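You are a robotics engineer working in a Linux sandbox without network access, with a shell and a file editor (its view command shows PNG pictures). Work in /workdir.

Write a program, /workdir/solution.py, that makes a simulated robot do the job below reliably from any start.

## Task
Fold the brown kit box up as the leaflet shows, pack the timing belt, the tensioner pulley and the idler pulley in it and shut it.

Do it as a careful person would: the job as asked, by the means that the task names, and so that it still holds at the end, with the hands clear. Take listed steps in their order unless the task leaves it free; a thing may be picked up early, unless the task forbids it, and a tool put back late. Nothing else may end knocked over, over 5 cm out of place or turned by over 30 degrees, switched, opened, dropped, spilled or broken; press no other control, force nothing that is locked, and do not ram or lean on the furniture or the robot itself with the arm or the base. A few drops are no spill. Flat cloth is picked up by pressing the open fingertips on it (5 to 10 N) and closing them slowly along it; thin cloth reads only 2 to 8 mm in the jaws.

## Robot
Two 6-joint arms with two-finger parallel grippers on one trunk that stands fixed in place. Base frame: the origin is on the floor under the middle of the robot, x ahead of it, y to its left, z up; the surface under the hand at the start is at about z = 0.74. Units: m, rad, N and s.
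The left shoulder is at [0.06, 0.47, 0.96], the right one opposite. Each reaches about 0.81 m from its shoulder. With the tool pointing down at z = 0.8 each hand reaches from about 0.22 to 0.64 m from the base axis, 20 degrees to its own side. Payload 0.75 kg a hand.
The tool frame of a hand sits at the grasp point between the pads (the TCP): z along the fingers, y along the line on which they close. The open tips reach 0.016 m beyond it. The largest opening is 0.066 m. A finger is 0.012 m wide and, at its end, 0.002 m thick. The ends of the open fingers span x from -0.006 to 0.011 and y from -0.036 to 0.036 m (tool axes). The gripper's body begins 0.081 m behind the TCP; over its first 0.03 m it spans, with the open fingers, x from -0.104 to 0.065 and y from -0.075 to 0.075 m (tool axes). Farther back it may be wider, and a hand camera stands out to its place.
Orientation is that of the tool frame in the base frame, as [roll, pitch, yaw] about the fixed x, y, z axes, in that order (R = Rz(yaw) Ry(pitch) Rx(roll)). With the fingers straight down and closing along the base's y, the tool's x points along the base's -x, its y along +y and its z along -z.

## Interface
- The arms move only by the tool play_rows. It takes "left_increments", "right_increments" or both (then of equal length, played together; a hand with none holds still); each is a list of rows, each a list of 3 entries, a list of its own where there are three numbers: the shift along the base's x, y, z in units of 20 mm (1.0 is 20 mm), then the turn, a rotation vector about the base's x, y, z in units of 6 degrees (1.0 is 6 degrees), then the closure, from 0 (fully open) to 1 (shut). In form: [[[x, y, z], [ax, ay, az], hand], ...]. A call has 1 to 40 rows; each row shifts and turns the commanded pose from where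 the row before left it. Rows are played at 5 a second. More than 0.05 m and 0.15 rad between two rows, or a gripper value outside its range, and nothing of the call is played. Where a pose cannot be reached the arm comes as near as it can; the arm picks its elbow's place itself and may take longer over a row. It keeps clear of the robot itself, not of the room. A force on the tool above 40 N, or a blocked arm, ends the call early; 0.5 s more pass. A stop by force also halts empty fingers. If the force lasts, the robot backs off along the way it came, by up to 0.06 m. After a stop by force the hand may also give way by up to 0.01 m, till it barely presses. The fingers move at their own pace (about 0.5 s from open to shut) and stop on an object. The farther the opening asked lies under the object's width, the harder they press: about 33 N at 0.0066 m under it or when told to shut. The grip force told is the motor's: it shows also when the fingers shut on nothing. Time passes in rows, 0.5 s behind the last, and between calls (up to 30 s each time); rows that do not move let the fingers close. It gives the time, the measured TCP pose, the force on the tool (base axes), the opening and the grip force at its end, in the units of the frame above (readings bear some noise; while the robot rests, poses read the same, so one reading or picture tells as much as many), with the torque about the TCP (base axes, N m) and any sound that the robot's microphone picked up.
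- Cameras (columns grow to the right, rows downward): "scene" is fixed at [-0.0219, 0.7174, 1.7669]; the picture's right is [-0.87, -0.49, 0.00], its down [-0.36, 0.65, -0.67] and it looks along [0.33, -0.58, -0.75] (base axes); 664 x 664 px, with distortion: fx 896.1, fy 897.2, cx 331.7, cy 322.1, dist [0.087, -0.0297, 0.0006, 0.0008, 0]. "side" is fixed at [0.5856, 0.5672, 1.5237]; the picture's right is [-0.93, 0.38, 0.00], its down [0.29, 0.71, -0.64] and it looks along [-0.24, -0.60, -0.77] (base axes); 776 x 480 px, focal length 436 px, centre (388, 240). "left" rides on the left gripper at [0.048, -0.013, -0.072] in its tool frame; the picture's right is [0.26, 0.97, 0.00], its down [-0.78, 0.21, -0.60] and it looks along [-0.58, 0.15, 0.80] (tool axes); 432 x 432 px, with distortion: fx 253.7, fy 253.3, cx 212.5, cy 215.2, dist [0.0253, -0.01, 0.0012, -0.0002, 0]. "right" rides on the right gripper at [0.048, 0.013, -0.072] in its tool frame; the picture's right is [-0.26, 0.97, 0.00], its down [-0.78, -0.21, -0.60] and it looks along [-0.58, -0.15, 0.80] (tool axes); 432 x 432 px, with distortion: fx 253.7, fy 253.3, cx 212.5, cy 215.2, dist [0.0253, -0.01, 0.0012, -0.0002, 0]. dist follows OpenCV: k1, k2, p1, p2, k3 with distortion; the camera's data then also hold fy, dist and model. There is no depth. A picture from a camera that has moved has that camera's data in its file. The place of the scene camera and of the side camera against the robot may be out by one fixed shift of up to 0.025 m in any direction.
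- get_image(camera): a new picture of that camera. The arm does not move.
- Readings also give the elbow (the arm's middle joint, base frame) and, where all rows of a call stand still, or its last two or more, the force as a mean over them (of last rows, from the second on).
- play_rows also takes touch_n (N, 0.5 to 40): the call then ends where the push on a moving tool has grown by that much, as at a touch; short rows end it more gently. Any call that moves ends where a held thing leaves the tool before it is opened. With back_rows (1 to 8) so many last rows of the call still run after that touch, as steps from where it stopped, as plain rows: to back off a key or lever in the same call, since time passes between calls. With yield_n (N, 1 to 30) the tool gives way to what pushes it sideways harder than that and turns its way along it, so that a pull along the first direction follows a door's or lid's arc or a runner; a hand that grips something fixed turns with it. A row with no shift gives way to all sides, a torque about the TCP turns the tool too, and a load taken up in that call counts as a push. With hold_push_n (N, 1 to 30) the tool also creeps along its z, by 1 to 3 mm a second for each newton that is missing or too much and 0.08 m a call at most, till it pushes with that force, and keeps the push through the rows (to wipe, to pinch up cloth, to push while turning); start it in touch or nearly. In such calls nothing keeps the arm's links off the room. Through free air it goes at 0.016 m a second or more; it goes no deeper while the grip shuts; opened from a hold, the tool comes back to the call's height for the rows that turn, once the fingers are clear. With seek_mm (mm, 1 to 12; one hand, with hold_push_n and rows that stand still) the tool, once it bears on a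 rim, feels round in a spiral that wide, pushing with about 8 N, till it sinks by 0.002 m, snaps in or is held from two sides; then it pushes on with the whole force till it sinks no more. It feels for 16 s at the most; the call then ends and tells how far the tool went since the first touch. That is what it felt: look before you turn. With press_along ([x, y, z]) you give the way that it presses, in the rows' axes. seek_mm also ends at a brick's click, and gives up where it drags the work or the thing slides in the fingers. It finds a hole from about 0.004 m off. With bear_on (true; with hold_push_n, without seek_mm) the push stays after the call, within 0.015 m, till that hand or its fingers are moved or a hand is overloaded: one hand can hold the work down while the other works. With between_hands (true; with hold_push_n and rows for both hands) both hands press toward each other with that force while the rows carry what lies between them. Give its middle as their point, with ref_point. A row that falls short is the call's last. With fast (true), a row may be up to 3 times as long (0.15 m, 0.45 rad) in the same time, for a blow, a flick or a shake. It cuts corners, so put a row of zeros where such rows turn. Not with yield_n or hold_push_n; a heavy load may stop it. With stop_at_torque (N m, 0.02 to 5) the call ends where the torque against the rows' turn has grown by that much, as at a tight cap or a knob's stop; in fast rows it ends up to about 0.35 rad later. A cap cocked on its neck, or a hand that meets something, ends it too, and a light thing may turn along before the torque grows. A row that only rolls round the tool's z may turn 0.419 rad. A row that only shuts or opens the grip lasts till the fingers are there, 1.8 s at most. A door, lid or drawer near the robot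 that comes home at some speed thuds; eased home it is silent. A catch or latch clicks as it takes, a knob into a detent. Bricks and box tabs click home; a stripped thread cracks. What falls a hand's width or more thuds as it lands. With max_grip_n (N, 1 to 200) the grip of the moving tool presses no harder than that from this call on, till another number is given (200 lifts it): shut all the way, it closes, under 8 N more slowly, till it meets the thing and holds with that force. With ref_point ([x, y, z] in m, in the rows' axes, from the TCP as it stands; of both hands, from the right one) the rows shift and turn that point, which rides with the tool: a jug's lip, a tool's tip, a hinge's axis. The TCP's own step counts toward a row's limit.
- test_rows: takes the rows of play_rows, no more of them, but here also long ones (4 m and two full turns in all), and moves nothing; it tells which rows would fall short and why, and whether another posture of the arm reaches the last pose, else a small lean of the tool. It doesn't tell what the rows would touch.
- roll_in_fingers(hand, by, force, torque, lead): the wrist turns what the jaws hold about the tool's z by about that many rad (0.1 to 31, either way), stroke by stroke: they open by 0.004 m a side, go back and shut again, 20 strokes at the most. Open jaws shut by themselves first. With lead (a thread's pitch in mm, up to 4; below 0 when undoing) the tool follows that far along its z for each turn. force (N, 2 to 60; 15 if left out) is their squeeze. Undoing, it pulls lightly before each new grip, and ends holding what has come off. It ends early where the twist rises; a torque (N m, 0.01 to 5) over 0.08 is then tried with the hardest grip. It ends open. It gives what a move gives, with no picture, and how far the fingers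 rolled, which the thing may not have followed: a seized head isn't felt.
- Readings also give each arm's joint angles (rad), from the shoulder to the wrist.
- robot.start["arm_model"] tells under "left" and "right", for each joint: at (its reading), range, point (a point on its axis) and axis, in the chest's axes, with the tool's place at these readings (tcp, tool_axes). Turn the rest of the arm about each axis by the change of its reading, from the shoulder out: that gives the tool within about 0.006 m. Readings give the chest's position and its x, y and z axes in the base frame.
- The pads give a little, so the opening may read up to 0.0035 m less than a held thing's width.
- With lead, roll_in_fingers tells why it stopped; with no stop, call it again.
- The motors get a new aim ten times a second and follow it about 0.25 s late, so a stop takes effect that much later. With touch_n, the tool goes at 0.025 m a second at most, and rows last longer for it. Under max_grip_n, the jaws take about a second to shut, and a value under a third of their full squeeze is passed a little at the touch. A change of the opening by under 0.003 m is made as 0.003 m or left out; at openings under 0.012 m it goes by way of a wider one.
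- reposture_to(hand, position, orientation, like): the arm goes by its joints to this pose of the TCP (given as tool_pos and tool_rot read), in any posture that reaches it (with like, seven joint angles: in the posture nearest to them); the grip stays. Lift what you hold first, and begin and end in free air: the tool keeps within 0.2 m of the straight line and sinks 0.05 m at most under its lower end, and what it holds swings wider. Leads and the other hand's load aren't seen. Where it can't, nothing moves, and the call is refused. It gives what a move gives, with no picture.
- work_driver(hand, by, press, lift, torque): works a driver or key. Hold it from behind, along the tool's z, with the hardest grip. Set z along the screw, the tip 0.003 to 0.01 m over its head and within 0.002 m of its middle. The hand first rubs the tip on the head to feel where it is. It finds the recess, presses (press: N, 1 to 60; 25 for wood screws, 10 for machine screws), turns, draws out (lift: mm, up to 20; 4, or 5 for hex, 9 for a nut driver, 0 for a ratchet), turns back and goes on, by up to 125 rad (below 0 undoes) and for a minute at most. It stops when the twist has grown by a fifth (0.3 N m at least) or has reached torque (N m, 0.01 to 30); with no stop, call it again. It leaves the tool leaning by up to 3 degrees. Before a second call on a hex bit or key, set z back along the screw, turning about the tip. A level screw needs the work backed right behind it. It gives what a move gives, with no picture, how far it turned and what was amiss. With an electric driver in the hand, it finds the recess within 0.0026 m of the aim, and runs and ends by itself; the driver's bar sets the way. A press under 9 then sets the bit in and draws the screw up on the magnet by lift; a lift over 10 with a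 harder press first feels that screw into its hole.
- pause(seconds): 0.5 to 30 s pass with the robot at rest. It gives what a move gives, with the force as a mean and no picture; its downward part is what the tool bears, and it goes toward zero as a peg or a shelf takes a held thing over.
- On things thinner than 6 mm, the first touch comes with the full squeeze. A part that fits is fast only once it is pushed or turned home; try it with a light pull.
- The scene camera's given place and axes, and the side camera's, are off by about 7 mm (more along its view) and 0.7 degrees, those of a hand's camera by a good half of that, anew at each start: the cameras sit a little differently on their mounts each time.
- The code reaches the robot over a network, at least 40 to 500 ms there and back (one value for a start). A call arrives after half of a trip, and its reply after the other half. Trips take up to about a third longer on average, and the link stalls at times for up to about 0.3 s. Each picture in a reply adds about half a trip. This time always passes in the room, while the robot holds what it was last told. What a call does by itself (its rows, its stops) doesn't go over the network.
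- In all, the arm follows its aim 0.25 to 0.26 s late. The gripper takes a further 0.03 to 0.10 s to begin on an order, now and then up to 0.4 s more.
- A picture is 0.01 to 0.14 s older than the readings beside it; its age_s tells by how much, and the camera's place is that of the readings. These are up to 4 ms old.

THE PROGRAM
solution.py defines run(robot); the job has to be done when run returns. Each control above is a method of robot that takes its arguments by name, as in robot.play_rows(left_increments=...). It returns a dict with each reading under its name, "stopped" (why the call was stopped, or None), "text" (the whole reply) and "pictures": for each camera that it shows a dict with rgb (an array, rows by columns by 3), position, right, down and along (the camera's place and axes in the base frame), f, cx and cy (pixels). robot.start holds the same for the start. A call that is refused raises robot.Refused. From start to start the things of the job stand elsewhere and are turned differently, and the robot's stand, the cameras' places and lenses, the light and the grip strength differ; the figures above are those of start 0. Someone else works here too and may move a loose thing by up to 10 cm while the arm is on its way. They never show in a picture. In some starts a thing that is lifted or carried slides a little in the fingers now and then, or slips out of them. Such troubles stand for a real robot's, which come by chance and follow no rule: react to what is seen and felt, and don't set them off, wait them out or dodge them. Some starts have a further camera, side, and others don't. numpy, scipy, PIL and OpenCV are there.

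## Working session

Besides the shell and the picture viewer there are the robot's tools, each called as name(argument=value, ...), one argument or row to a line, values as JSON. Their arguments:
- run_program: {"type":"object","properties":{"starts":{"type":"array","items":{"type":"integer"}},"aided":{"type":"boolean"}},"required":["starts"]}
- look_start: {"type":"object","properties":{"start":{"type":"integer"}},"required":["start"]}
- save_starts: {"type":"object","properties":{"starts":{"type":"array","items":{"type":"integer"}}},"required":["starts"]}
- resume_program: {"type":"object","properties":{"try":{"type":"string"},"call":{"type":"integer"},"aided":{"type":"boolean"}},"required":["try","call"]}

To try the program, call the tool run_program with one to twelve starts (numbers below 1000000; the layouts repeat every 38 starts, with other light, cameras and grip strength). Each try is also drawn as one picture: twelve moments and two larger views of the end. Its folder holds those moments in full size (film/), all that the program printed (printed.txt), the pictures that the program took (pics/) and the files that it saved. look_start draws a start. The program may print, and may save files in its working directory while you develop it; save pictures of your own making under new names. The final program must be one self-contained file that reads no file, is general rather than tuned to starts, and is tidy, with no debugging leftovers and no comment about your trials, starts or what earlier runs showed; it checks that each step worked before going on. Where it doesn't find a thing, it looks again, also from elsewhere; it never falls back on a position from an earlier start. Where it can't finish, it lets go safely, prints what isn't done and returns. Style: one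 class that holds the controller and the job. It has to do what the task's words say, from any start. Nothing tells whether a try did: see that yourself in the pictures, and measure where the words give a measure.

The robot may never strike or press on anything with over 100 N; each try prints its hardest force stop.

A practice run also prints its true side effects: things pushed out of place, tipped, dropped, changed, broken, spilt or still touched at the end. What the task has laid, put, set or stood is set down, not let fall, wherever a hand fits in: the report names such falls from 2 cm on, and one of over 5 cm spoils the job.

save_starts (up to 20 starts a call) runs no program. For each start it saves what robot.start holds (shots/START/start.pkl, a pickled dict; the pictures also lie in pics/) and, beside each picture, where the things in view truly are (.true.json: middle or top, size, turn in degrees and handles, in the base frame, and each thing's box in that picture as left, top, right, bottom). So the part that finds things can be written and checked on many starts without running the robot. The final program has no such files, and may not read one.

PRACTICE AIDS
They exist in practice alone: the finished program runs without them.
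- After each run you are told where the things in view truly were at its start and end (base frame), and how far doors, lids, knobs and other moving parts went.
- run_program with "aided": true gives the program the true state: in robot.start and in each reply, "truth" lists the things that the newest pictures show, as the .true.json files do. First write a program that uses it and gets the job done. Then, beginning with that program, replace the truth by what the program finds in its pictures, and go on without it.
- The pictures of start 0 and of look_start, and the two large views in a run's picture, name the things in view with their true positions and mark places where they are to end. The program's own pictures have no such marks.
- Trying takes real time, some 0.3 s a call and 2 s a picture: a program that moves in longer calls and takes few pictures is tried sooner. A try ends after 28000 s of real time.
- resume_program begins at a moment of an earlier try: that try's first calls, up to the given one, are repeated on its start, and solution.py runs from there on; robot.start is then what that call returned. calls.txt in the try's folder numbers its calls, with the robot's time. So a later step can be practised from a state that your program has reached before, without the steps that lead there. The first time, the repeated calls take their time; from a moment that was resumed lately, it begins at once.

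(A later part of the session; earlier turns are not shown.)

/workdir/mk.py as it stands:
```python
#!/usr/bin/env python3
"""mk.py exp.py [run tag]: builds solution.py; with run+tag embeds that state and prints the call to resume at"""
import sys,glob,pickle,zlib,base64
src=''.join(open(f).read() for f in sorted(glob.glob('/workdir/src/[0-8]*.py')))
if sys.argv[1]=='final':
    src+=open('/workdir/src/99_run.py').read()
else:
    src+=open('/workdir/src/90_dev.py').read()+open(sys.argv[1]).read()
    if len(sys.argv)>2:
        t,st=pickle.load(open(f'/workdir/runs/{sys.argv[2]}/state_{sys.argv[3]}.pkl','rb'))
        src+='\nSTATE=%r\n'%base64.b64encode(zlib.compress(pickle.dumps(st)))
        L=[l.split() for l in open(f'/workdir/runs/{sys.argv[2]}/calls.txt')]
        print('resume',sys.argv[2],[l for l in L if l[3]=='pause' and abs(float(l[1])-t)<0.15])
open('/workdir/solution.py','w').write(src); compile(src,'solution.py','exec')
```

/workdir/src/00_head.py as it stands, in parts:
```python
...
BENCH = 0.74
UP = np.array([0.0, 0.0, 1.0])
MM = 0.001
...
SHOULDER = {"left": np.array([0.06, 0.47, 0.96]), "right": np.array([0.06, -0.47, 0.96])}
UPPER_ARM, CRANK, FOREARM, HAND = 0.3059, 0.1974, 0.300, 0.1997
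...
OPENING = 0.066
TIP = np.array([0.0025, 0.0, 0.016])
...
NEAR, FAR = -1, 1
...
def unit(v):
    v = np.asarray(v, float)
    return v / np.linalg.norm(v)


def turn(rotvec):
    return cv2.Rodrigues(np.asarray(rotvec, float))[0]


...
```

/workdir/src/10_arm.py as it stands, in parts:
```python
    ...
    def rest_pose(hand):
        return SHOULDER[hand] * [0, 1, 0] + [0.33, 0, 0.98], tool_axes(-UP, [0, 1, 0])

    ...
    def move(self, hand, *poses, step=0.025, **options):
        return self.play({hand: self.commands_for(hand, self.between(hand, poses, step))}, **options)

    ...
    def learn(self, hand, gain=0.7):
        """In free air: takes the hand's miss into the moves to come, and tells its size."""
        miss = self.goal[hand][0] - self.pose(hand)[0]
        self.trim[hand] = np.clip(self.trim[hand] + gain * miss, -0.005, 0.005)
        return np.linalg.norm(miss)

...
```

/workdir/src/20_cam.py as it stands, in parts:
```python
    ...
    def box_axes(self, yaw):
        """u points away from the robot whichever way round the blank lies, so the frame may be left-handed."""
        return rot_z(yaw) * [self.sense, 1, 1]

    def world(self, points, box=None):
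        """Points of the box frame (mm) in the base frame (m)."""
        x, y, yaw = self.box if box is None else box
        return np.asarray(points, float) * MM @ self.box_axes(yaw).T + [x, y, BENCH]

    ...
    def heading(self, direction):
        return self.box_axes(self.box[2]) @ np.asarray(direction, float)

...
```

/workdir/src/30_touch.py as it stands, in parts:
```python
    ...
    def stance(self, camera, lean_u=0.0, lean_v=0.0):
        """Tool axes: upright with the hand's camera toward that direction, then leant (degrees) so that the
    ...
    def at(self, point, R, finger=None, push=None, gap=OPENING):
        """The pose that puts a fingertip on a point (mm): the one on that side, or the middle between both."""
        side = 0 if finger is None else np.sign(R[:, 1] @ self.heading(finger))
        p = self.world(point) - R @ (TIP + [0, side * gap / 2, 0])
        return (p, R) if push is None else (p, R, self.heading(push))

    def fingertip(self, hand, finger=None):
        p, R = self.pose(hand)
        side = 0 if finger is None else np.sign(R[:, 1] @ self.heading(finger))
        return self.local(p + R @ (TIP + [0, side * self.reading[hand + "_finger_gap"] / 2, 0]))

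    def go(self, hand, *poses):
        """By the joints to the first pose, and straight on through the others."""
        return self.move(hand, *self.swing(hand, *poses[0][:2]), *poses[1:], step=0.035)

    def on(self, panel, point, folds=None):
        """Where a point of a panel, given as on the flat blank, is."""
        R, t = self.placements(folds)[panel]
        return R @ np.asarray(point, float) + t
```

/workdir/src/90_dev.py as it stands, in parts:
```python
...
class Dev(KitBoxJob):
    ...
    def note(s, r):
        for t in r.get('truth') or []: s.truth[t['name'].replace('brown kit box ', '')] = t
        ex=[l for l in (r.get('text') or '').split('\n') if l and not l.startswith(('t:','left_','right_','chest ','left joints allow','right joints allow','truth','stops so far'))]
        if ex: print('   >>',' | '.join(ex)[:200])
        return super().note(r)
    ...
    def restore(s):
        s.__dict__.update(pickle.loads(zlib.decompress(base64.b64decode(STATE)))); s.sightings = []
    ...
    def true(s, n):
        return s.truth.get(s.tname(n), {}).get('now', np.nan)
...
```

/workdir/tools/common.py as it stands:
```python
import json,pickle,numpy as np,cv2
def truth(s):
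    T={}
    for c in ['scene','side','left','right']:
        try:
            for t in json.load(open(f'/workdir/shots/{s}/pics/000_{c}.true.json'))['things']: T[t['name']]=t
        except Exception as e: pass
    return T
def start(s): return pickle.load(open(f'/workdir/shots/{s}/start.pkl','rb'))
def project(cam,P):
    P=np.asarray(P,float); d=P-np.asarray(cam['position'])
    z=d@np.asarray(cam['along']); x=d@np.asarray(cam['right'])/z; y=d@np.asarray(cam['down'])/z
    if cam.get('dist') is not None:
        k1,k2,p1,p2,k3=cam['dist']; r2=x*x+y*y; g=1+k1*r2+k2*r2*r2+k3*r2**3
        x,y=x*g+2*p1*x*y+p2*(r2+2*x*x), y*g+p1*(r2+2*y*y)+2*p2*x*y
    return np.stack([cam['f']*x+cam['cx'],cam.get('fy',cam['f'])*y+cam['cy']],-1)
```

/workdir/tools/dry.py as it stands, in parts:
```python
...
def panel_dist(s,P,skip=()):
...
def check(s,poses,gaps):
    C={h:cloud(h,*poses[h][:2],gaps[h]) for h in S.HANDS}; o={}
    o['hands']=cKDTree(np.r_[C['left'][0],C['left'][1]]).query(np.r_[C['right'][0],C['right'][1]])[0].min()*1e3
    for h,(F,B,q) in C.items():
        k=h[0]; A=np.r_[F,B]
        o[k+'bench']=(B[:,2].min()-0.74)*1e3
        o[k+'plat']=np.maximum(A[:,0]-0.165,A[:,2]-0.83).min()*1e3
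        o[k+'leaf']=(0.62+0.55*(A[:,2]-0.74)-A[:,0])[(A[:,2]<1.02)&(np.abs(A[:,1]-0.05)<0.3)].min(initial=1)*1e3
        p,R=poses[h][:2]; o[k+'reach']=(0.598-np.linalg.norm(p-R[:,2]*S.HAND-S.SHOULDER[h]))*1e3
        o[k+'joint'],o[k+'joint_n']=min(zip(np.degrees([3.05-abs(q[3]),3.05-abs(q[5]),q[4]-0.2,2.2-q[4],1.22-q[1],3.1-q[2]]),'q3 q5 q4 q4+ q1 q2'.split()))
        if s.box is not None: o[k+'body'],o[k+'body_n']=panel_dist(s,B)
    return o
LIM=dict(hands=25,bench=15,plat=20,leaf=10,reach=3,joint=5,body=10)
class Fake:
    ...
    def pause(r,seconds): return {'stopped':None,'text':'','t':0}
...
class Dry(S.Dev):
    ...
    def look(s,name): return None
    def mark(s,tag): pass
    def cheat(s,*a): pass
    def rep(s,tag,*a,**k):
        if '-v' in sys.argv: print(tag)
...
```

resume_program(
  try="025_start1",
  call=60,
  aided=true,
)

```text
start 1: the program ran to its end; ended at 313 s after 30 calls; force stops 0; side effects: kit box is still touched; picture: runs/026_start1/film.png
truly, at the start (base frame, m): brown kit box middle [0.435, -0.091, 0.741], turned -3.0 degrees; timing belt middle [0.381, 0.353, 0.751], turned -1.0 degrees; brown kit box inside top [0.435, -0.089, 0.743], turned -3.0 degrees; tensioner pulley middle [0.606, -0.284, 0.751], turned -124.0 degrees; idler pulley middle [0.423, -0.333, 0.751], turned -152.0 degrees; brown kit box left front ear middle [0.308, -0.201, 0.741], turned to -0.0 degrees (shut 90.0, open 0.0); brown kit box wall top middle [0.427, -0.234, 0.741], turned to -0.0 degrees (shut 90.0, open 0.0); brown kit box front wall middle [0.428, -0.207, 0.741], turned to -0.0 degrees (shut 90.0, open 0.0); brown kit box inner wall middle [0.425, -0.261, 0.741], turned to 0.0 degrees (shut 90.0, open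 0.0); brown kit box left side middle [0.315, -0.084, 0.741], turned to 0.0 degrees (shut 90.0, open 0.0); brown kit box left back ear middle [0.322, 0.031, 0.741], turned to 0.0 degrees (shut 90.0, open 0.0); brown kit box right front ear middle [0.549, -0.216, 0.741], turned to -0.0 degrees (shut 90.0, open 0.0); brown kit box left lid wing middle [0.339, 0.145, 0.741], turned to 0.0 degrees (shut 90.0, open 0.0); brown kit box right side middle [0.556, -0.098, 0.741], turned to 0.0 degrees (shut 90.0, open 0.0); brown kit box back wall middle [0.442, 0.024, 0.741], turned to -0.0 degrees (shut 90.0, open 0.0); brown kit box lid middle [0.449, 0.135, 0.741], turned to 0.0 degrees (shut 90.0, open 0.0)
truly, at the end (base frame, m): brown kit box middle [0.449, -0.089, 0.741], turned 0.0 degrees; timing belt middle [0.381, 0.353, 0.751], turned -1.0 degrees; brown kit box inside top [0.449, -0.088, 0.743], turned 0.0 degrees; tensioner pulley middle [0.606, -0.284, 0.751], turned -124.0 degrees; idler pulley middle [0.423, -0.333, 0.751], turned -152.0 degrees; brown kit box left side middle [0.354, -0.089, 0.766], turned to 94.3 degrees (shut 90.0, open 0.0); brown kit box back wall middle [0.45, 0.026, 0.742], turned to 0.0 degrees (shut 90.0, open 0.0); brown kit box left front ear middle [0.335, -0.2, 0.767], turned to -38.7 degrees (shut 90.0, open 0.0); brown kit box left back ear middle [0.338, 0.02, 0.767], turned to -38.7 degrees (shut 90.0, open 0.0); brown kit box right side middle [0.57, -0.09, 0.742], turned to 0.0 degrees (shut 90.0, open 0.0); brown kit box front wall middle [0.448, -0.205, 0.742], turned to 0.5 degrees (shut 90.0, open 0.0); brown kit box right back ear middle [0.57, 0.025, 0.742], turned to 0.4 degrees (shut 90.0, open 0.0); brown kit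 box wall top middle [0.448, -0.233, 0.742], turned to 0.4 degrees (shut 90.0, open 0.0); brown kit box inner wall middle [0.448, -0.259, 0.743], turned to 1.0 degrees (shut 90.0, open 0.0); brown kit box lid middle [0.45, 0.137, 0.742], turned to -0.0 degrees (shut 90.0, open 0.0); brown kit box right front ear middle [0.569, -0.207, 0.742], turned to -0.0 degrees (shut 90.0, open 0.0)
truly, parts that move: brown kit box left front ear turns from 90 (shut) to 0 (open) degrees: -0 at the start, -68.4 to 49.4 on the way, -38.7 at the end; brown kit box wall top turns from 90 (shut) to 0 (open) degrees: -0 at the start, -0 to 0.4 on the way, 0.4 at the end; brown kit box front wall turns from 90 (shut) to 0 (open) degrees: -0 at the start, -1.9 to 0.6 on the way, 0.5 at the end; brown kit box inner wall turns from 90 (shut) to 0 (open) degrees: 0 at the start, 0 to 1.1 on the way, 1 at the end; brown kit box left side turns from 90 (shut) to 0 (open) degrees: 0 at the start, 0 to 157.6 on the way, 94.3 at the end; brown kit box left back ear turns from 90 (shut) to 0 (open) degrees: 0 at the start, -68.4 to 0 on the way, -38.7 at the end; brown kit box right front ear turns from 90 (shut) to 0 (open) degrees: -0 at the start, -0 to -0 on the way, -0 at the end; brown kit box left lid wing turns from 90 (shut) to 0 (open) degrees: 0 at the start, 0 to 0 on the way, 0 at the end
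('ear', 0): tip [-110.3 -134.4   29.7] e[ 2.7  0.6 -1.1] F [ 3.6  2.5 -1.5] box [0. 0. 1.] 1 t0 | 49.2 1.3
('ear', -12): tip [-117.2 -134.9   24.6] e[ 3.9 -0.3 -0.5] F [3.2 0.5 0.5] box [0. 0. 1.] 1 t0 | 42.9 -3.7
('ear', -22): tip [-122.7 -134.7   19.7] e[ 4.8 -1.9 -0.8] F [ 3.2 -0.3  2.2] box [0. 0. 1.] 1 t0 | 30.7 -2.3
off: tip [ -89.2 -124.    85.4] e[ 0.7  0.9 -2. ] F [ 0.2 -0.1 -3. ] box [0. 0. 1.] 1 t0 | 43.2 6.4
90: tip [-98.  -48.2  43.6] e[-0.1  1.6  0.4] F [-7.  -4.7  2.1] box [0. 0. 1.] 1 t0 | 91.6 6.5
105: tip [-89.7 -48.1  43. ] e[-2.6  1.8  0.6] F [-6.7 -4.3  2.6] box [0. 0. 1.] 1 t0 | 102.3 6.5
120: tip [-78.  -47.8  39.9] e[-1.2  2.   1.5] F [-6.1 -4.   6.9] box [0. 0. 2.] 1 t0 | 118.0 5.9
140: tip [-66.4 -47.7  30.4] e[-1.2  2.1  1. ] F [-7.9 -6.4  8.8] box [0. 0. 1.] 1 t0 | 137.0 -3.3
160: tip [-61. -48.  24.] e[-3.4  2.2  6.7] F [-8.8 -5.6 17.7] box [0. 0. 1.] 1 t0 | 147.8 -29.1
('back', 0): tip [-125.   -49.5   31.3] e[-0.3  0.4 -1.3] F [ 0.1 -0.3  2.5] box [0. 0. 1.] 1 t0 | 78.8 -11.8
90: tip [-95.  -47.9  44.8] e[2.8 1.7 1.6] F [-5.3 -3.   1.5] box [0. 0. 1.] 1 t0 | 95.3 -11.8
105: tip [-84.5 -48.   42.8] e[2.5 1.8 0.5] F [-5.3 -2.7  1.6] box [0. 0. 1.] 1 t0 | 108.7 -11.8
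120: tip [-75.5 -47.9  38.8] e[1.2 1.9 0.4] F [-4.8 -3.3  3.3] box [0. 0. 1.] 1 t0 | 121.2 -11.8
140: tip [-64.6 -48.2  29.7] e[0.4 1.4 0.4] F [-3.9 -2.8  4.9] box [0. 0. 1.] 1 t0 | 139.3 -12.6
160: tip [-59.4 -48.1  23.2] e[-2.1  1.8  6.3] F [-7.4 -5.5 16. ] box [0. 0. 1.] 1 t0 | 149.3 -35.4
('back', 30): tip [-124.9  -50.1   31.2] e[-0.2 -0.1 -1.4] F [1.7 0.6 1.4] box [0. 0. 1.] 1 t0 | 93.5 -35.9
90: tip [-94.  -49.6  44.1] e[3.8 0.  0.9] F [-3.6 -3.3  1.8] box [0. 0. 1.] 1 t0 | 96.6 -35.9
105: tip [-84.5 -49.4  42.2] e[2.5 0.4 0. ] F [-5.  -3.4  2.7] box [0. 0. 1.] 1 t0 | 109.4 -35.9
120: tip [-75.3 -49.7  38. ] e[ 1.4  0.1 -0.4] F [-4.5 -3.6  1.7] box [0. 0. 1.] 1 t0 | 121.9 -35.9
140: tip [-64.2 -49.6  29.1] e[ 1.   0.1 -0.3] F [-4.4 -2.4  3.3] box [0. 0. 1.] 1 t0 | 140.3 -35.9
160: tip [-58.7 -50.   20.3] e[-1.2 -0.1  3.1] F [-4.6 -4.6 10.4] box [0. 0. 1.] 1 t0 | 153.6 -54.2
('back', 90): tip [-125.9  -49.1   31.3] e[-1.2  0.9 -1.3] F [ 0.9 -0.3  1.1] box [0. 0. 1.] 1 t0 | 94.3 -38.7
```

```bash
cd /workdir && cat > exp/e18.py <<'E'
def pin(s,hand,point,force=22,lean=(20,-38)):
    R=s.stance(-np.array([*lean,0.]),*lean); P=np.array([*point,0.])
    s.closure[hand]=1
    s.go(hand,s.at(P+70*W,R),s.at(P+14*W,R)); s.learn(hand)
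    s.move(hand,s.at(P+6*W,R),s.at(P+5*W,R,None,-8*W),s.at(P+5*W,R,None,-force*W))
def flick(s,k,angles,PF=9):
    h=s.front; N=(('side',k),('front ear',k)); out=k*U; s.cheat()
    E=np.array([k*144.7,-45,0.]); L=48.2; R=s.stance(V-0.3*U,10,3) if k<0 else s.stance(V,-8,25); s.closure[h]=0
    s.go(h,s.at(E+8*out+70*W,R,out),s.at(E+8*out+10*W,R,out)); s.learn(h)
    s.move(h,s.at(E+4*out+3*W,R,out)); s.learn(h,0.5)
    s.move(h,s.at(E+4*out,R,out,-3*W))
    E[2]=s.fingertip(h,out)[2]
    def arc(a):
        r=out*np.cos(np.radians(a))+W*np.sin(np.radians(a)); return E+L*(r-out),r
    s.move(h,s.at(E,R,out,-3*out-2*W),s.at(E,R,out,-PF*out-2*W)); s.rep('push',h,out,N)
    s.move(h,*[s.at(arc(a)[0],R,out,-PF*arc(a)[1]+2*W) for a in angles],step=0.044); s.rep(('lift',angles),h,out,N)
    p,r=arc(angles[-1])
    s.move(h,s.at(p+8*r+5*W,R,out)); s.rep('off',h,out,N)
    return s.true(N[0])
def experiment(s):
    s.restore(); s.look('scene'); s.cheat()
    pin(s,s.back,(0,40))
    s.mark('pin')
    for k in (-1,1):
        for angles in ((10,20,30,40),(20,40),(35,)):
            if flick(s,k,angles)>3: break
E
./mk.py exp/e18.py 014_start1 cal && python3 tools/dry.py
```

```text
resume 014_start1 [['33', '73.2', 's', 'pause']]
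  ! flick:568 hands 2@7/18 
calls 38 rows 140
```

resume_program(
  try="014_start1",
  call=33,
  aided=true,
)

```text
start 1: the program ran to its end; ended at 129 s after 40 calls; force stops 0; side effects: kit box is still touched; picture: runs/027_start1/film.png
truly, at the start (base frame, m): brown kit box middle [0.435, -0.091, 0.741], turned -3.0 degrees; timing belt middle [0.381, 0.353, 0.751], turned -1.0 degrees; brown kit box inside top [0.435, -0.089, 0.743], turned -3.0 degrees; tensioner pulley middle [0.606, -0.284, 0.751], turned -124.0 degrees; idler pulley middle [0.423, -0.333, 0.751], turned -152.0 degrees; brown kit box left front ear middle [0.308, -0.201, 0.741], turned to -0.0 degrees (shut 90.0, open 0.0); brown kit box wall top middle [0.427, -0.234, 0.741], turned to -0.0 degrees (shut 90.0, open 0.0); brown kit box front wall middle [0.428, -0.207, 0.741], turned to -0.0 degrees (shut 90.0, open 0.0); brown kit box inner wall middle [0.425, -0.261, 0.741], turned to 0.0 degrees (shut 90.0, open 0.0); brown kit box left side middle [0.315, -0.084, 0.741], turned to 0.0 degrees (shut 90.0, open 0.0); brown kit box left back ear middle [0.322, 0.031, 0.741], turned to 0.0 degrees (shut 90.0, open 0.0); brown kit box right front ear middle [0.549, -0.216, 0.741], turned to -0.0 degrees (shut 90.0, open 0.0); brown kit box left lid wing middle [0.339, 0.145, 0.741], turned to 0.0 degrees (shut 90.0, open 0.0); brown kit box right side middle [0.556, -0.098, 0.741], turned to 0.0 degrees (shut 90.0, open 0.0); brown kit box back wall middle [0.442, 0.024, 0.741], turned to -0.0 degrees (shut 90.0, open 0.0); brown kit box lid middle [0.449, 0.135, 0.741], turned to 0.0 degrees (shut 90.0, open 0.0)
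truly, at the end (base frame, m): brown kit box middle [0.423, -0.098, 0.741], turned -11.0 degrees; timing belt middle [0.381, 0.353, 0.751], turned -1.0 degrees; brown kit box inside top [0.423, -0.096, 0.743], turned -11.0 degrees; tensioner pulley middle [0.606, -0.284, 0.751], turned -124.0 degrees; idler pulley middle [0.423, -0.333, 0.751], turned -152.0 degrees; brown kit box back wall middle [0.445, 0.016, 0.742], turned to 0.0 degrees (shut 90.0, open 0.0); brown kit box right side middle [0.541, -0.121, 0.741], turned to 0.0 degrees (shut 90.0, open 0.0); brown kit box right front ear middle [0.519, -0.236, 0.742], turned to 0.0 degrees (shut 90.0, open 0.0); brown kit box left side middle [0.305, -0.074, 0.742], turned to 0.4 degrees (shut 90.0, open 0.0); brown kit box left back ear middle [0.327, 0.039, 0.742], turned to 0.0 degrees (shut 90.0, open 0.0); brown kit box right back ear middle [0.563, -0.008, 0.742], turned to 0.1 degrees (shut 90.0, open 0.0); brown kit box front wall middle [0.401, -0.211, 0.742], turned to 0.0 degrees (shut 90.0, open 0.0); brown kit box wall top middle [0.395, -0.238, 0.742], turned to 0.0 degrees (shut 90.0, open 0.0); brown kit box inner wall middle [0.39, -0.264, 0.742], turned to -0.0 degrees (shut 90.0, open 0.0); brown kit box lid middle [0.466, 0.125, 0.742], turned to -0.0 degrees (shut 90.0, open 0.0); brown kit box left front ear middle [0.282, -0.19, 0.742], turned to -0.0 degrees (shut 90.0, open 0.0)
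truly, parts that move: brown kit box left front ear turns from 90 (shut) to 0 (open) degrees: -0 at the start, -0 to -0 on the way, -0 at the end; brown kit box wall top turns from 90 (shut) to 0 (open) degrees: -0 at the start, -0 to -0 on the way, 0 at the end; brown kit box front wall turns from 90 (shut) to 0 (open) degrees: -0 at the start, -0 to -0 on the way, 0 at the end; brown kit box inner wall turns from 90 (shut) to 0 (open) degrees: 0 at the start, 0 to 0 on the way, -0 at the end; brown kit box left side turns from 90 (shut) to 0 (open) degrees: 0 at the start, 0 to 0.4 on the way, 0.4 at the end; brown kit box left back ear turns from 90 (shut) to 0 (open) degrees: 0 at the start, 0 to 0 on the way, 0 at the end; brown kit box right front ear turns from 90 (shut) to 0 (open) degrees: -0 at the start, -0 to -0 on the way, 0 at the end; brown kit box left lid wing turns from 90 (shut) to 0 (open) degrees: 0 at the start, 0 to 0 on the way, 0 at the end
push: tip [-144.4  -45.5   -1.6] e[ 0.3 -0.4 -0.5] F [-10.   -7.6   4. ] box [ 0. -1.  1.] -0 t0 | 0.0 0.0
('lift', (10, 20, 30, 40)): tip [-127.   -47.9   27.3] e[ 6.4 -3.2 -2.4] F [-0.   0.4 -3.6] box [ 1. -1.  1.] 1 t0 | 0.3 0.0
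off: tip [-138.4  -44.6   39.9] e[ 1.2  0.3 -0.2] F [ 2.2  4.3 -2.7] box [ 1. -1.  1.] 1 t0 | 0.3 0.0
push: tip [-144.4  -44.9   -1.7] e[ 0.2  0.1 -0.3] F [-8.7 -6.6  3.9] box [0. 0. 1.] 1 t0 | -0.0 0.0
('lift', (20, 40)): tip [-126.8  -49.4   27.1] e[ 6.7 -4.6 -2.6] F [-0.4  0.3 -2.5] box [0. 0. 1.] 1 t0 | 0.2 0.0
off: tip [-139.3  -45.3   39.7] e[ 0.3 -0.2 -0.3] F [ 3.   4.3 -2.2] box [0. 0. 1.] 1 t0 | 0.2 0.0
push: tip [-143.5  -42.9   -1.5] e[1.1 2.  0.1] F [-7.8 -5.5  3.4] box [1. 0. 1.] 1 t0 | -0.0 0.0
('lift', (35,)): tip [-127.3  -48.3   24.8] e[ 8.7 -3.7 -1.2] F [-0.6 -0.9 -1.8] box [1. 0. 1.] 1 t0 | 0.4 0.0
off: tip [-142.9  -43.1   35.6] e[-0.4  1.8 -0.1] F [ 2.7  4.1 -3.4] box [1. 0. 1.] 1 t0 | 0.4 0.0
push: tip [144.3 -44.4   1.6] e[-0.4  0.6  0. ] F [12.   4.2 -2.7] box [0. 0. 1.] 1 t0 | 0.0 0.0
('lift', (10, 20, 30, 40)): tip [117.4 -40.5  16.1] e[-15.1   4.2 -14.9] F [ 7.6  4.6 -2.5] box [-5. -2.  1.] -2 t0 | 0.3 0.0
off: tip [137.3 -48.   30. ] e[ -2.1  -2.6 -12.1] F [-2.3 -1.8 -0.7] box [-5. -2.  1.] -2 t0 | 0.3 0.0
push: tip [145.3 -45.8   1.6] e[ 0.6 -0.8  0.1] F [12.8  4.2  0.3] box [0. 0. 1.] 1 t0 | 0.3 0.0
('lift', (20, 40)): tip [114.1 -40.2  17.2] e[-18.3   4.3 -13.9] F [ 7.4  3.9 -2.7] box [-5. -3.  1.] -1 t0 | -0.0 0.0
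off: tip [140.4 -45.5  40.1] e[ 0.7 -0.4 -2.5] F [ 0.5  0.7 -2.3] box [-5. -3.  1.] -1 t0 | -0.0 0.0
push: tip [144.8 -46.2   1.4] e[ 0.1 -1.1  0.2] F [14.2  4.4 -2.1] box [0. 0. 1.] 1 t0 | -0.0 0.0
('lift', (35,)): tip [113.3 -43.8  17.8] e[-21.2   0.6  -9.2] F [ 6.4  4.1 -3. ] box [-5. -3.  1.] -2 t0 | 0.0 0.0
off: tip [140.4 -45.6  38.5] e[-2.2 -0.4  0.1] F [ 0.1 -0.2 -3.3] box [-5. -3.  1.] -2 t0 | 0.0 0.0
```

```bash
cd /workdir && python3 - <<'E'
d=open('tools/dry.py').read()
d=d.replace("o[k+'body'],o[k+'body_n']=panel_dist(s,B)","o[k+'body'],o[k+'body_n']=panel_dist(s,B); o[k+'fing'],o[k+'fing_n']=panel_dist(s,F)")
d=d.replace("body=10)","body=10,fing=2)").replace("hands=25","hands=18")
d=d.replace("""        bad=[""","""        worst={k:v for k,v in worst.items() if k[1:]!='fing' or 'go' in (sys._getframe(2).f_code.co_name,)}
        bad=[""")
open('tools/dry.py','w').write(d)
E
cat >> src/30_touch.py <<'E'

    def reaching(self, hand, point, least=0.0):
        """Tool axes leant away from the shoulder, by at least so many degrees, and enough to reach the point."""
        way = (self.world(point) - SHOULDER[hand]) * [1, 1, 0]
        lean = max(np.radians(least), np.arcsin(np.clip((np.linalg.norm(way) - 0.555) / (HAND + TIP[2]), 0, 0.75)))
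        way = unit(way) @ self.box_axes(self.box[2])
        return self.stance(-way, *np.degrees(np.arctan(np.tan(lean) * way[:2])))

    def rise(self, hand, height=85):
        p, R = self.goal[hand]
        self.move(hand, (p + UP * max(0, BENCH + height * MM - (p + R @ TIP)[2]), R))

    def pin(self, hand, point, force=22, lean=(20, 38)):
        """Holds the card down on the bench with the shut fingertips."""
        lean = (lean[0], lean[1] if hand == self.front else -lean[1])
        R, spot = self.stance(-np.array([*lean, 0.0]), *lean), np.array([*point, 0.0])
        self.closure[hand] = 1
        self.go(hand, self.at(spot + 90 * W, R), self.at(spot + 14 * W, R))
        self.learn(hand)
        self.move(hand, self.at(spot + 6 * W, R), self.at(spot + 5 * W, R, push=-8 * W), self.at(spot + 5 * W, R, push=-force * W))

    def park(self, hand):
        self.rise(hand)
        self.go(hand, self.rest_pose(hand))
E
cat > exp/lib.py <<'E'
def cs(a): return np.cos(np.radians(a)),np.sin(np.radians(a))
def lift_side(s,k):
    h=s.front; ear=('front ear',k); N=(('side',k),ear); out=-V
    E=np.array([k*120,-148.9,0.]); L=60.7; R=s.stance(-U,0 if k<0 else 12,5); s.closure[h]=0
    s.go(h,s.at(E+8*out+85*W,R,out),s.at(E+8*out+10*W,R,out)); s.learn(h)
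    s.move(h,s.at(E+4*out+3*W,R,out)); s.learn(h,0.5)
    s.move(h,s.at(E+4*out,R,out,-3*W))
    E[2]=s.fingertip(h,out)[2]
    def arc(a):
        r=out*cs(a)[0]+W*cs(a)[1]; return E+L*(r-out),r
    p,r=arc(60)
    s.move(h,s.at(E,R,out,3*V-2*W),s.at(E,R,out,9*V-2*W),*[s.at(arc(a)[0],R,out,-9*arc(a)[1]) for a in np.linspace(0,60,13)],s.at(p,R,out,-3*r),s.at(p+8*r,R,out)); s.rep('lift',h,out,N)
    s.folds[ear]=22
    EA=50; r=np.array([0,-cs(EA)[0],cs(EA)[1]]); n=np.array([0,r[2],-r[1]])
    R=turn(s.heading(n)*s.sense*np.radians(-14 if k<0 else 0))@s.stance(-U,0,90-EA)
    T=np.array([k*131,-88.2,1.5])+16*r
    s.move(h,s.at((k*125,-160,45),R,out),s.at((k*131,-156,6),R,out),s.at((k*131,-120,7),R,out),s.at(T-5*n,R,out))
    for c in (0.3,0.6,0.85):
        s.closure[h]=c; s.move(h,s.at(T-5*n,R,out,gap=OPENING*(1-c)))
    s.closure[h]=1; s.move(h,*[s.at(T,R)]*3)
    p0,R0=s.at(T,R); o=s.world((k*96.5,0,1.5))
    def pose(a):
        Q=turn(s.heading(V)*s.sense*np.radians(-k*a)); return o+Q@(p0-o),Q@R0
    s.move(h,*[pose(a) for a in range(5,51,5)]); s.rep('up',h,None,N)
    s.note(s.robot.pause(seconds=4))
    s.move(h,*[pose(a) for a in range(45,24,-5)]); s.folds['side',k]=25
    s.closure[h]=0.7; p,R=pose(25); s.move(h,(p,R),(p,R),(p-0.06*R[:,2],R)); s.rep('out',h,None,N)
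    s.closure[h]=1; R=s.stance(-U,0 if k<0 else 10,15)
    P=lambda a: s.on(ear,(k*115,-135,4),{ear:a})
    s.move(h,s.at(P(45)+10*W,R),s.at(P(30),R),s.at(P(15),R),s.at(P(5),R),*[s.at(P(-1),R,None,-1*W)]*6); s.rep('flatten',h,None,N)
    s.move(h,s.at(P(20),R),s.at(P(20)+60*W,R)); s.rep('off',h,None,N); s.folds[ear]=8
def sweep_side(s,k,top=148):
    h=s.front; N=(('side',k),('front ear',k),('back ear',k))
    s.closure[h]=0; out=k*U; R=s.stance(V-0.3*U,15,3) if k<0 else s.stance(V,-5,25); VV=-55
    def sarc(a,rho=42,off=1.5):
        c,n=cs(a); return np.array([k*96.5,VV,1.5])+rho*np.array([k*c,0,n])+off*np.array([k*n,0,-c])
    nrm=lambda a: np.array([-k*cs(a)[1],0,cs(a)[0]])
    s.go(h,s.at((k*149,VV,85),R,out),s.at((k*149,VV,8),R,out)); s.learn(h)
    s.move(h,s.at((k*139,VV,11),R,out),*[s.at(sarc(a),R,out,5*nrm(a)) for a in np.linspace(25,90,12)]); s.rep(90,h,out,N)
    s.move(h,*[s.at(sarc(a),R,out,5*nrm(a)) for a in np.linspace(90,120,6)]); s.rep(120,h,out,N)
    s.move(h,*[s.at(sarc(a),R,out,6*nrm(a)) for a in np.linspace(120,top,6)]); s.rep(top,h,out,N)
    s.note(s.robot.pause(seconds=10))
    s.move(h,*[s.at(sarc(a),R,out) for a in np.linspace(top,75,8)],s.at(sarc(75)+45*W,R,out)); s.rep('back',h,out,N); s.folds['side',k]=88
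    s.folds['front ear',k]=s.folds['back ear',k]=-20
def sweep_ear(s,h,ear,top=140):
    k=ear[1]; N=(('side',k),ear); e=-1 if h==s.front else 1
    R=s.reaching(h,(k*110,e*85,45),15); s.closure[h]=1
    def P(a):
        c=s.on(ear,(k*142,e*(88.2+42),-10),{ear:a}); p=s.world(c)-R@(TIP-[0,0,0.018]); return p,R
    a0=s.folds[ear]-25; p,_=P(a0)
    s.go(h,(p+0.055*UP,R),(p,R)); s.learn(h)
    s.move(h,*[P(a) for a in np.linspace(a0,top,20)]); s.rep('ear',h,None,N)
    s.note(s.robot.pause(seconds=6)); p,_=P(65)
    s.move(h,*[P(a) for a in np.linspace(top,65,7)],(p+0.06*UP,R)); s.rep('back',h,None,N); s.folds[ear]=82
E
cat > exp/e19.py <<'E'
def experiment(s):
    s.restore(); s.look('scene'); s.cheat()
    for k in (NEAR,FAR):
        lift_side(s,k); s.cheat(); sweep_side(s,k); s.cheat(('front ear',k),('back ear',k),('side',k))
    s.mark('sides')
    for k in (FAR,NEAR): sweep_ear(s,s.front,('front ear',k)); s.cheat()
    s.park(s.front); s.park(s.back); s.look('scene'); s.pin(s.front,(0,-40))
    for k in (FAR,NEAR): sweep_ear(s,s.back,('back ear',k)); s.cheat()
    s.park(s.back); s.park(s.front); s.look('scene'); s.mark('ears')
E
sed -i "s#src+=open('/workdir/src/90_dev.py').read()+open#src+=open('/workdir/src/90_dev.py').read()+open('/workdir/exp/lib.py').read()+open#" mk.py
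./mk.py exp/e19.py 027_start1 pin && python3 tools/dry.py
```

```text
resume 027_start1 [['37', '81.3', 's', 'pause']]
  ! lift_side:600 rjoint 2@3/11 q4
  ! sweep_ear:635 hands 8@19/20 
  ! sweep_ear:637 hands 8@0/10 
  ! pin:518 rjoint 5@20/23 q4
  ! pin:520 rbody 5@1/3 ('front ear', -1)
  ! sweep_ear:634 lfing 2@27/28 ('back ear', 1)
  ! sweep_ear:635 hands 8@19/20 
  ! sweep_ear:637 hands 8@0/10 
  ! rise:511 rjoint 5@2/4 q4
calls 60 rows 624
```

```bash
cd /workdir && python3 - <<'E'
e=open('exp/e19.py').read()
e=e.replace("s.mark('sides')\n","s.mark('sides'); s.rise(s.front); s.rise(s.back); s.pin(s.back,(-10,62),12,(12,40))\n").replace("s.pin(s.front,(0,-40))","s.pin(s.front,(-10,-62),12,(5,35))")
open('exp/e19.py','w').write(e)
l=open('exp/lib.py').read().replace("a0=s.folds[ear]-25","a0=s.folds[ear]-30")
open('exp/lib.py','w').write(l)
E
./mk.py exp/e19.py 027_start1 pin && python3 tools/dry.py
```

```text
resume 027_start1 [['37', '81.3', 's', 'pause']]
  ! lift_side:600 rjoint 2@3/11 q4
  ! sweep_ear:635 hands 8@19/20 
  ! sweep_ear:637 hands 8@0/10 
calls 64 rows 637
```

```bash
cd /workdir && python3 - <<'E'
d=open('tools/dry.py').read()
d=d.replace("    o['hands']=cKDTree(np.r_[C['left'][0],C['left'][1]]).query(np.r_[C['right'][0],C['right'][1]])[0].min()*1e3\n",
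"""    A,B=np.r_[C['left'][0],C['left'][1]],np.r_[C['right'][0],C['right'][1]]; dd,ii=cKDTree(A).query(B); j=dd.argmin(); o['hands']=dd[j]*1e3
    o['hands_n']='L%s R%s'%tuple(np.round((P-poses[h][0])@poses[h][1]*1e3).astype(int) for P,h in ((A[ii[j]],'left'),(B[j],'right')))
""")
open('tools/dry.py','w').write(d)
E
python3 tools/dry.py -v | grep -B3 -A1 hands
```

```text
back
ear
back
  ! sweep_ear:635 hands 8@19/20 L[-118  -24 -103] R[-118   24 -103]
ear
  ! sweep_ear:637 hands 8@0/10 L[-118  -24 -103] R[-118   24 -103]
back
```

```bash
cd /workdir && sed -i 's/R, spot = self.stance(-np.array(\[\*lean, 0.0\]), \*lean)/R, spot = self.stance((-1, -0.6 * np.sign(lean[1]), 0), *lean)/' src/30_touch.py && ./mk.py exp/e19.py 027_start1 pin && python3 tools/dry.py
```

```text
resume 027_start1 [['37', '81.3', 's', 'pause']]
  ! lift_side:600 rjoint 2@3/11 q4
calls 64 rows 633
```

resume_program(
  try="027_start1",
  call=37,
  aided=true,
)

```text
start 1: the program ran to its end; ended at 316 s after 77 calls; force stops 3, the hardest at 68 N; side effects: none; picture: runs/028_start1/film.png
truly, at the start (base frame, m): brown kit box middle [0.435, -0.091, 0.741], turned -3.0 degrees; timing belt middle [0.381, 0.353, 0.751], turned -1.0 degrees; brown kit box inside top [0.435, -0.089, 0.743], turned -3.0 degrees; tensioner pulley middle [0.606, -0.284, 0.751], turned -124.0 degrees; idler pulley middle [0.423, -0.333, 0.751], turned -152.0 degrees; brown kit box left front ear middle [0.308, -0.201, 0.741], turned to -0.0 degrees (shut 90.0, open 0.0); brown kit box wall top middle [0.427, -0.234, 0.741], turned to -0.0 degrees (shut 90.0, open 0.0); brown kit box front wall middle [0.428, -0.207, 0.741], turned to -0.0 degrees (shut 90.0, open 0.0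); brown kit box inner wall middle [0.425, -0.261, 0.741], turned to 0.0 degrees (shut 90.0, open 0.0); brown kit box left side middle [0.315, -0.084, 0.741], turned to 0.0 degrees (shut 90.0, open 0.0); brown kit box left back ear middle [0.322, 0.031, 0.741], turned to 0.0 degrees (shut 90.0, open 0.0); brown kit box right front ear middle [0.549, -0.216, 0.741], turned to -0.0 degrees (shut 90.0, open 0.0); brown kit box left lid wing middle [0.339, 0.145, 0.741], turned to 0.0 degrees (shut 90.0, open 0.0); brown kit box right side middle [0.556, -0.098, 0.741], turned to 0.0 degrees (shut 90.0, open 0.0); brown kit box back wall middle [0.442, 0.024, 0.741], turned to -0.0 degrees (shut 90.0, open 0.0); brown kit box lid middle [0.449, 0.135, 0.741], turned to 0.0 degrees (shut 90.0, open 0.0)
truly, at the end (base frame, m): brown kit box middle [0.449, -0.083, 0.742], turned -6.0 degrees; timing belt middle [0.381, 0.353, 0.751], turned -1.0 degrees; brown kit box inside top [0.449, -0.081, 0.743], turned -6.0 degrees; tensioner pulley middle [0.606, -0.284, 0.751], turned -124.0 degrees; idler pulley middle [0.423, -0.333, 0.751], turned -152.0 degrees; brown kit box inner wall middle [0.431, -0.252, 0.742], turned to -0.0 degrees (shut 90.0, open 0.0); brown kit box wall top middle [0.434, -0.225, 0.742], turned to -0.0 degrees (shut 90.0, open 0.0); brown kit box left front ear middle [0.319, -0.187, 0.754], turned to 14.2 degrees (shut 90.0, open 0.0); brown kit box lid flap middle [0.484, 0.248, 0.741], turned to 0.0 degrees (shut 90.0, open 0.0); brown kit box front wall middle [0.437, -0.198, 0.742], turned to 0.0 degrees (shut 90.0, open 0.0); compound bottle middle [0.375, 0.805, 0.79], turned -90.0 degrees; glaze bottle middle [0.305, 0.81, 0.795], turned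 -90.0 degrees; brown kit box left lid wing middle [0.363, 0.157, 0.742], turned to 0.0 degrees (shut 90.0, open 0.0); brown kit box right front ear middle [0.557, -0.212, 0.743], turned to 2.4 degrees (shut 90.0, open 0.0); polish bottle middle [0.445, 0.815, 0.795], turned -90.0 degrees; brown kit box lid middle [0.473, 0.142, 0.741], turned to 0.0 degrees (shut 90.0, open 0.0)
truly, parts that move: brown kit box left front ear turns from 90 (shut) to 0 (open) degrees: -0 at the start, -1.3 to 50.4 on the way, 14.2 at the end; brown kit box wall top turns from 90 (shut) to 0 (open) degrees: -0 at the start, -0 to -0 on the way, -0 at the end; brown kit box front wall turns from 90 (shut) to 0 (open) degrees: -0 at the start, -0 to -0 on the way, 0 at the end; brown kit box inner wall turns from 90 (shut) to 0 (open) degrees: 0 at the start, 0 to 0 on the way, -0 at the end; brown kit box left side turns from 90 (shut) to 0 (open) degrees: 0 at the start, 0 to 49.4 on the way, 12.5 at the end; brown kit box left back ear turns from 90 (shut) to 0 (open) degrees: 0 at the start, 0 to 1.4 on the way, 1.4 at the end; brown kit box right front ear turns from 90 (shut) to 0 (open) degrees: -0 at the start, -0 to 2.4 on the way, 2.4 at the end; brown kit box left lid wing turns from 90 (shut) to 0 (open) degrees: 0 at the start, 0 to 0 on the way, 0 at the end
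9] box [0. 0. 1.] 1 t0 | 0.0 1.2 0.0
120: tip [ 68.8 -53.9  31.1] e[-7.6  1.1 -6.8] F [ 5.2  3.8 -2.4] box [0. 0. 1.] 1 t0 | 0.0 1.2 0.0
148: tip [ 53.7 -55.6  15.1] e[-7.6 -0.7 -9.1] F [2.7 1.7 0.6] box [0. 0. 1.] 1 t0 | 0.0 1.2 0.0
back: tip [108.1 -54.4  85.1] e[-0.8  0.6 -1.7] F [ 0.2  0.4 -4.2] box [1. 0. 1.] 1 t0 | 0.0 1.2 0.0
   >> stopped in row 25 (right hand): the force on the tool passed its limit at 68 N (the readings are from after the stop); the commanded pose is now the measured one
stopped: stopped in row 25 (right hand): the force on the tool passed its limit at 68 N (the readings are from after the stop); the commanded pose is now the measured one
ear: tip [150.8 -56.4  33.6] e[ 4.6  4.2 13.6] F [-6.5 -4.9  1.3] box [-3.  2.  1.] 1 t0 | 0.0 2.4
back: tip [ 152.9 -110.9   89.9] e[ 6.6  2.6 12.5] F [ 0.3 -0.8 -3.3] box [-3.  2.  1.] 1 t0 | 0.0 2.4
   >> stopped in row 2 (right hand): the force on the tool passed its limit at 48 N (the readings are from after the stop); the commanded pose is now the measured one
stopped: stopped in row 2 (right hand): the force on the tool passed its limit at 48 N (the readings are from after the stop); the commanded pose is now the measured one
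ear: tip [-140.4 -117.8    1.1] e[0. 0. 0.] F [-1.1 -2.   1. ] box [3. 1. 1.] 2 t0 | 21.1 10.8
back: tip [-118.7 -108.9   97. ] e[2.4 3.6 3.7] F [-0.3 -0.4 -2.9] box [8. 8. 2.] 2 t0 | 21.9 14.2
   >> left hand out of reach, approached as far as the arm can: row 31 (row 31: joint 2 at its end (1 is at the shoulder); short by 0.005 m and 0.0 rad) | stopped in row 31 (left hand): the force on the too
stopped: stopped in row 31 (left hand): the force on the tool passed its limit at 40 N (the readings are from after the stop); the commanded pose is now the measured one
   >> left hand out of reach, approached as far as the arm can: row 20 (row 20: joint 2 at its end (1 is at the shoulder); short by 0.007 m and 0.0 rad)
stopped: None
ear: tip [156.5  69.5  51.9] e[0. 0. 0.] F [ 2.1 -1.5  1.7] box [0. 0. 1.] 1 t0 | 0.0 0.2
   >> left hand out of reach, approached as far as the arm can: row 1 (row 1: joint 2 at its end (1 is at the shoulder); short by 0.008 m and 0.0 rad)
stopped: None
back: tip [153.7  66.4  50.8] e[0. 0. 0.] F [-8.4  8.7  1.1] box [0. 0. 1.] 1 t0 | 0.0 0.2
ear: tip [-119.1   57.2   51.1] e[ 0.9 -1.8 15.3] F [-4.8  6.6  1.4] box [4. 0. 2.] -2 t0 | 12.5 1.4
back: tip [-119.6  112.8  106.4] e[ 1.4  0.8 13. ] F [-1.   1.4 -3.3] box [4. 0. 1.] -2 t0 | 12.5 1.4
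```

```bash
cd /workdir && head -32 runs/028_start1/printed.txt | cut -c1-230
```

```text
lift: tip [-118.9 -122.9   57.4] e[ 1.2 -0.3 -1.1] F [ 2.   2.4 -2.2] box [ 0. -1.  1.] -0 t0 | 0.0 22.4
up: tip [-111.   -98.7   38. ] e[-1.7 -0.2  2.1] F [-5.3 -4.8  7.3] box [ 1. -1.  1.] -0 t0 | 49.3 50.2
out: tip [-118.1 -134.8   72.5] e[-1.1  1.1 -1.3] F [ 2.5  3.2 -2.6] box [ 1. -1.  1.] -0 t0 | 24.7 29.3
flatten: tip [-112.9 -133.3   10.8] e[-0.4  1.7 -0. ] F [1.2 0.4 3. ] box [ 1. -1.  1.] -0 t0 | 20.1 -1.3
off: tip [-105.3 -131.2   85.8] e[ 0.2  0.2 -0.2] F [-0.3  0.6 -4.1] box [ 1. -1.  1.] -0 t0 | 19.6 10.8
90: tip [-93.  -54.5  47.1] e[ 4.7 -0.   3.8] F [-3.3 -3.6  1.5] box [0. 0. 1.] 1 t0 | 24.7 11.0 0.0
120: tip [-72.9 -56.5  39.7] e[ 3.7 -1.9  1.3] F [-4.  -3.6  1.3] box [0. 0. 1.] 1 t0 | 24.7 11.0 0.0
148: tip [-61.5 -58.7  23.4] e[ 0.2 -3.8 -1.8] F [-3.3 -3.3  0.8] box [0. 0. 1.] 1 t0 | 24.7 11.0 0.0
back: tip [-109.6  -53.4   87. ] e[-0.9  1.5  0.3] F [ 0.2 -0.7 -3.7] box [0. 0. 1.] 1 t0 | 24.7 11.0 0.0
lift: tip [ 118.4 -122.9   59.6] e[-1.5 -0.5 -0.2] F [ 6.3  4.5 -1.7] box [1. 0. 1.] 1 t0 | 0.2 1.2
up: tip [107.8 -98.4  35.7] e[-1.4  0.1 -0.1] F [0.9 0.6 2. ] box [1. 0. 1.] 1 t0 | 0.2 1.2
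out: tip [ 102.9 -135.4   67. ] e[-0.3  1.6 -1.9] F [ 3.8  2.4 -3.8] box [1. 0. 1.] 1 t0 | 0.2 1.2
flatten: tip [ 110.1 -135.5    9.4] e[-2.4 -0.5 -1.4] F [-4.3 -2.6  2.1] box [1. 0. 1.] 1 t0 | 0.2 1.2
off: tip [ 103.3 -131.8   85. ] e[-2.2 -0.5 -0.9] F [-0.3 -0.2 -3.3] box [1. 0. 1.] 1 t0 | 0.2 1.2
90: tip [ 89.7 -51.6  40.3] e[-7.9  3.2 -2.6] F [ 7.   3.9 -2.9] box [0. 0. 1.] 1 t0 | 0.0 1.2 0.0
120: tip [ 68.8 -53.9  31.1] e[-7.6  1.1 -6.8] F [ 5.2  3.8 -2.4] box [0. 0. 1.] 1 t0 | 0.0 1.2 0.0
148: tip [ 53.7 -55.6  15.1] e[-7.6 -0.7 -9.1] F [2.7 1.7 0.6] box [0. 0. 1.] 1 t0 | 0.0 1.2 0.0
back: tip [108.1 -54.4  85.1] e[-0.8  0.6 -1.7] F [ 0.2  0.4 -4.2] box [1. 0. 1.] 1 t0 | 0.0 1.2 0.0
   >> stopped in row 25 (right hand): the force on the tool passed its limit at 68 N (the readings are from after the stop); the commanded pose is now the measured one
stopped: stopped in row 25 (right hand): the force on the tool passed its limit at 68 N (the readings are from after the stop); the commanded pose is now the measured one
ear: tip [150.8 -56.4  33.6] e[ 4.6  4.2 13.6] F [-6.5 -4.9  1.3] box [-3.  2.  1.] 1 t0 | 0.0 2.4
back: tip [ 152.9 -110.9   89.9] e[ 6.6  2.6 12.5] F [ 0.3 -0.8 -3.3] box [-3.  2.  1.] 1 t0 | 0.0 2.4
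   >> stopped in row 2 (right hand): the force on the tool passed its limit at 48 N (the readings are from after the stop); the commanded pose is now the measured one
stopped: stopped in row 2 (right hand): the force on the tool passed its limit at 48 N (the readings are from after the stop); the commanded pose is now the measured one
ear: tip [-140.4 -117.8    1.1] e[0. 0. 0.] F [-1.1 -2.   1. ] box [3. 1. 1.] 2 t0 | 21.1 10.8
back: tip [-118.7 -108.9   97. ] e[2.4 3.6 3.7] F [-0.3 -0.4 -2.9] box [8. 8. 2.] 2 t0 | 21.9 14.2
   >> left hand out of reach, approached as far as the arm can: row 31 (row 31: joint 2 at its end (1 is at the shoulder); short by 0.005 m and 0.0 rad) | stopped in row 31 (left hand): the force on the too
stopped: stopped in row 31 (left hand): the force on the tool passed its limit at 40 N (the readings are from after the stop); the commanded pose is now the measured one
   >> left hand out of reach, approached as far as the arm can: row 20 (row 20: joint 2 at its end (1 is at the shoulder); short by 0.007 m and 0.0 rad)
stopped: None
ear: tip [156.5  69.5  51.9] e[0. 0. 0.] F [ 2.1 -1.5  1.7] box [0. 0. 1.] 1 t0 | 0.0 0.2
   >> left hand out of reach, approached as far as the arm can: row 1 (row 1: joint 2 at its end (1 is at the shoulder); short by 0.008 m and 0.0 rad)
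```

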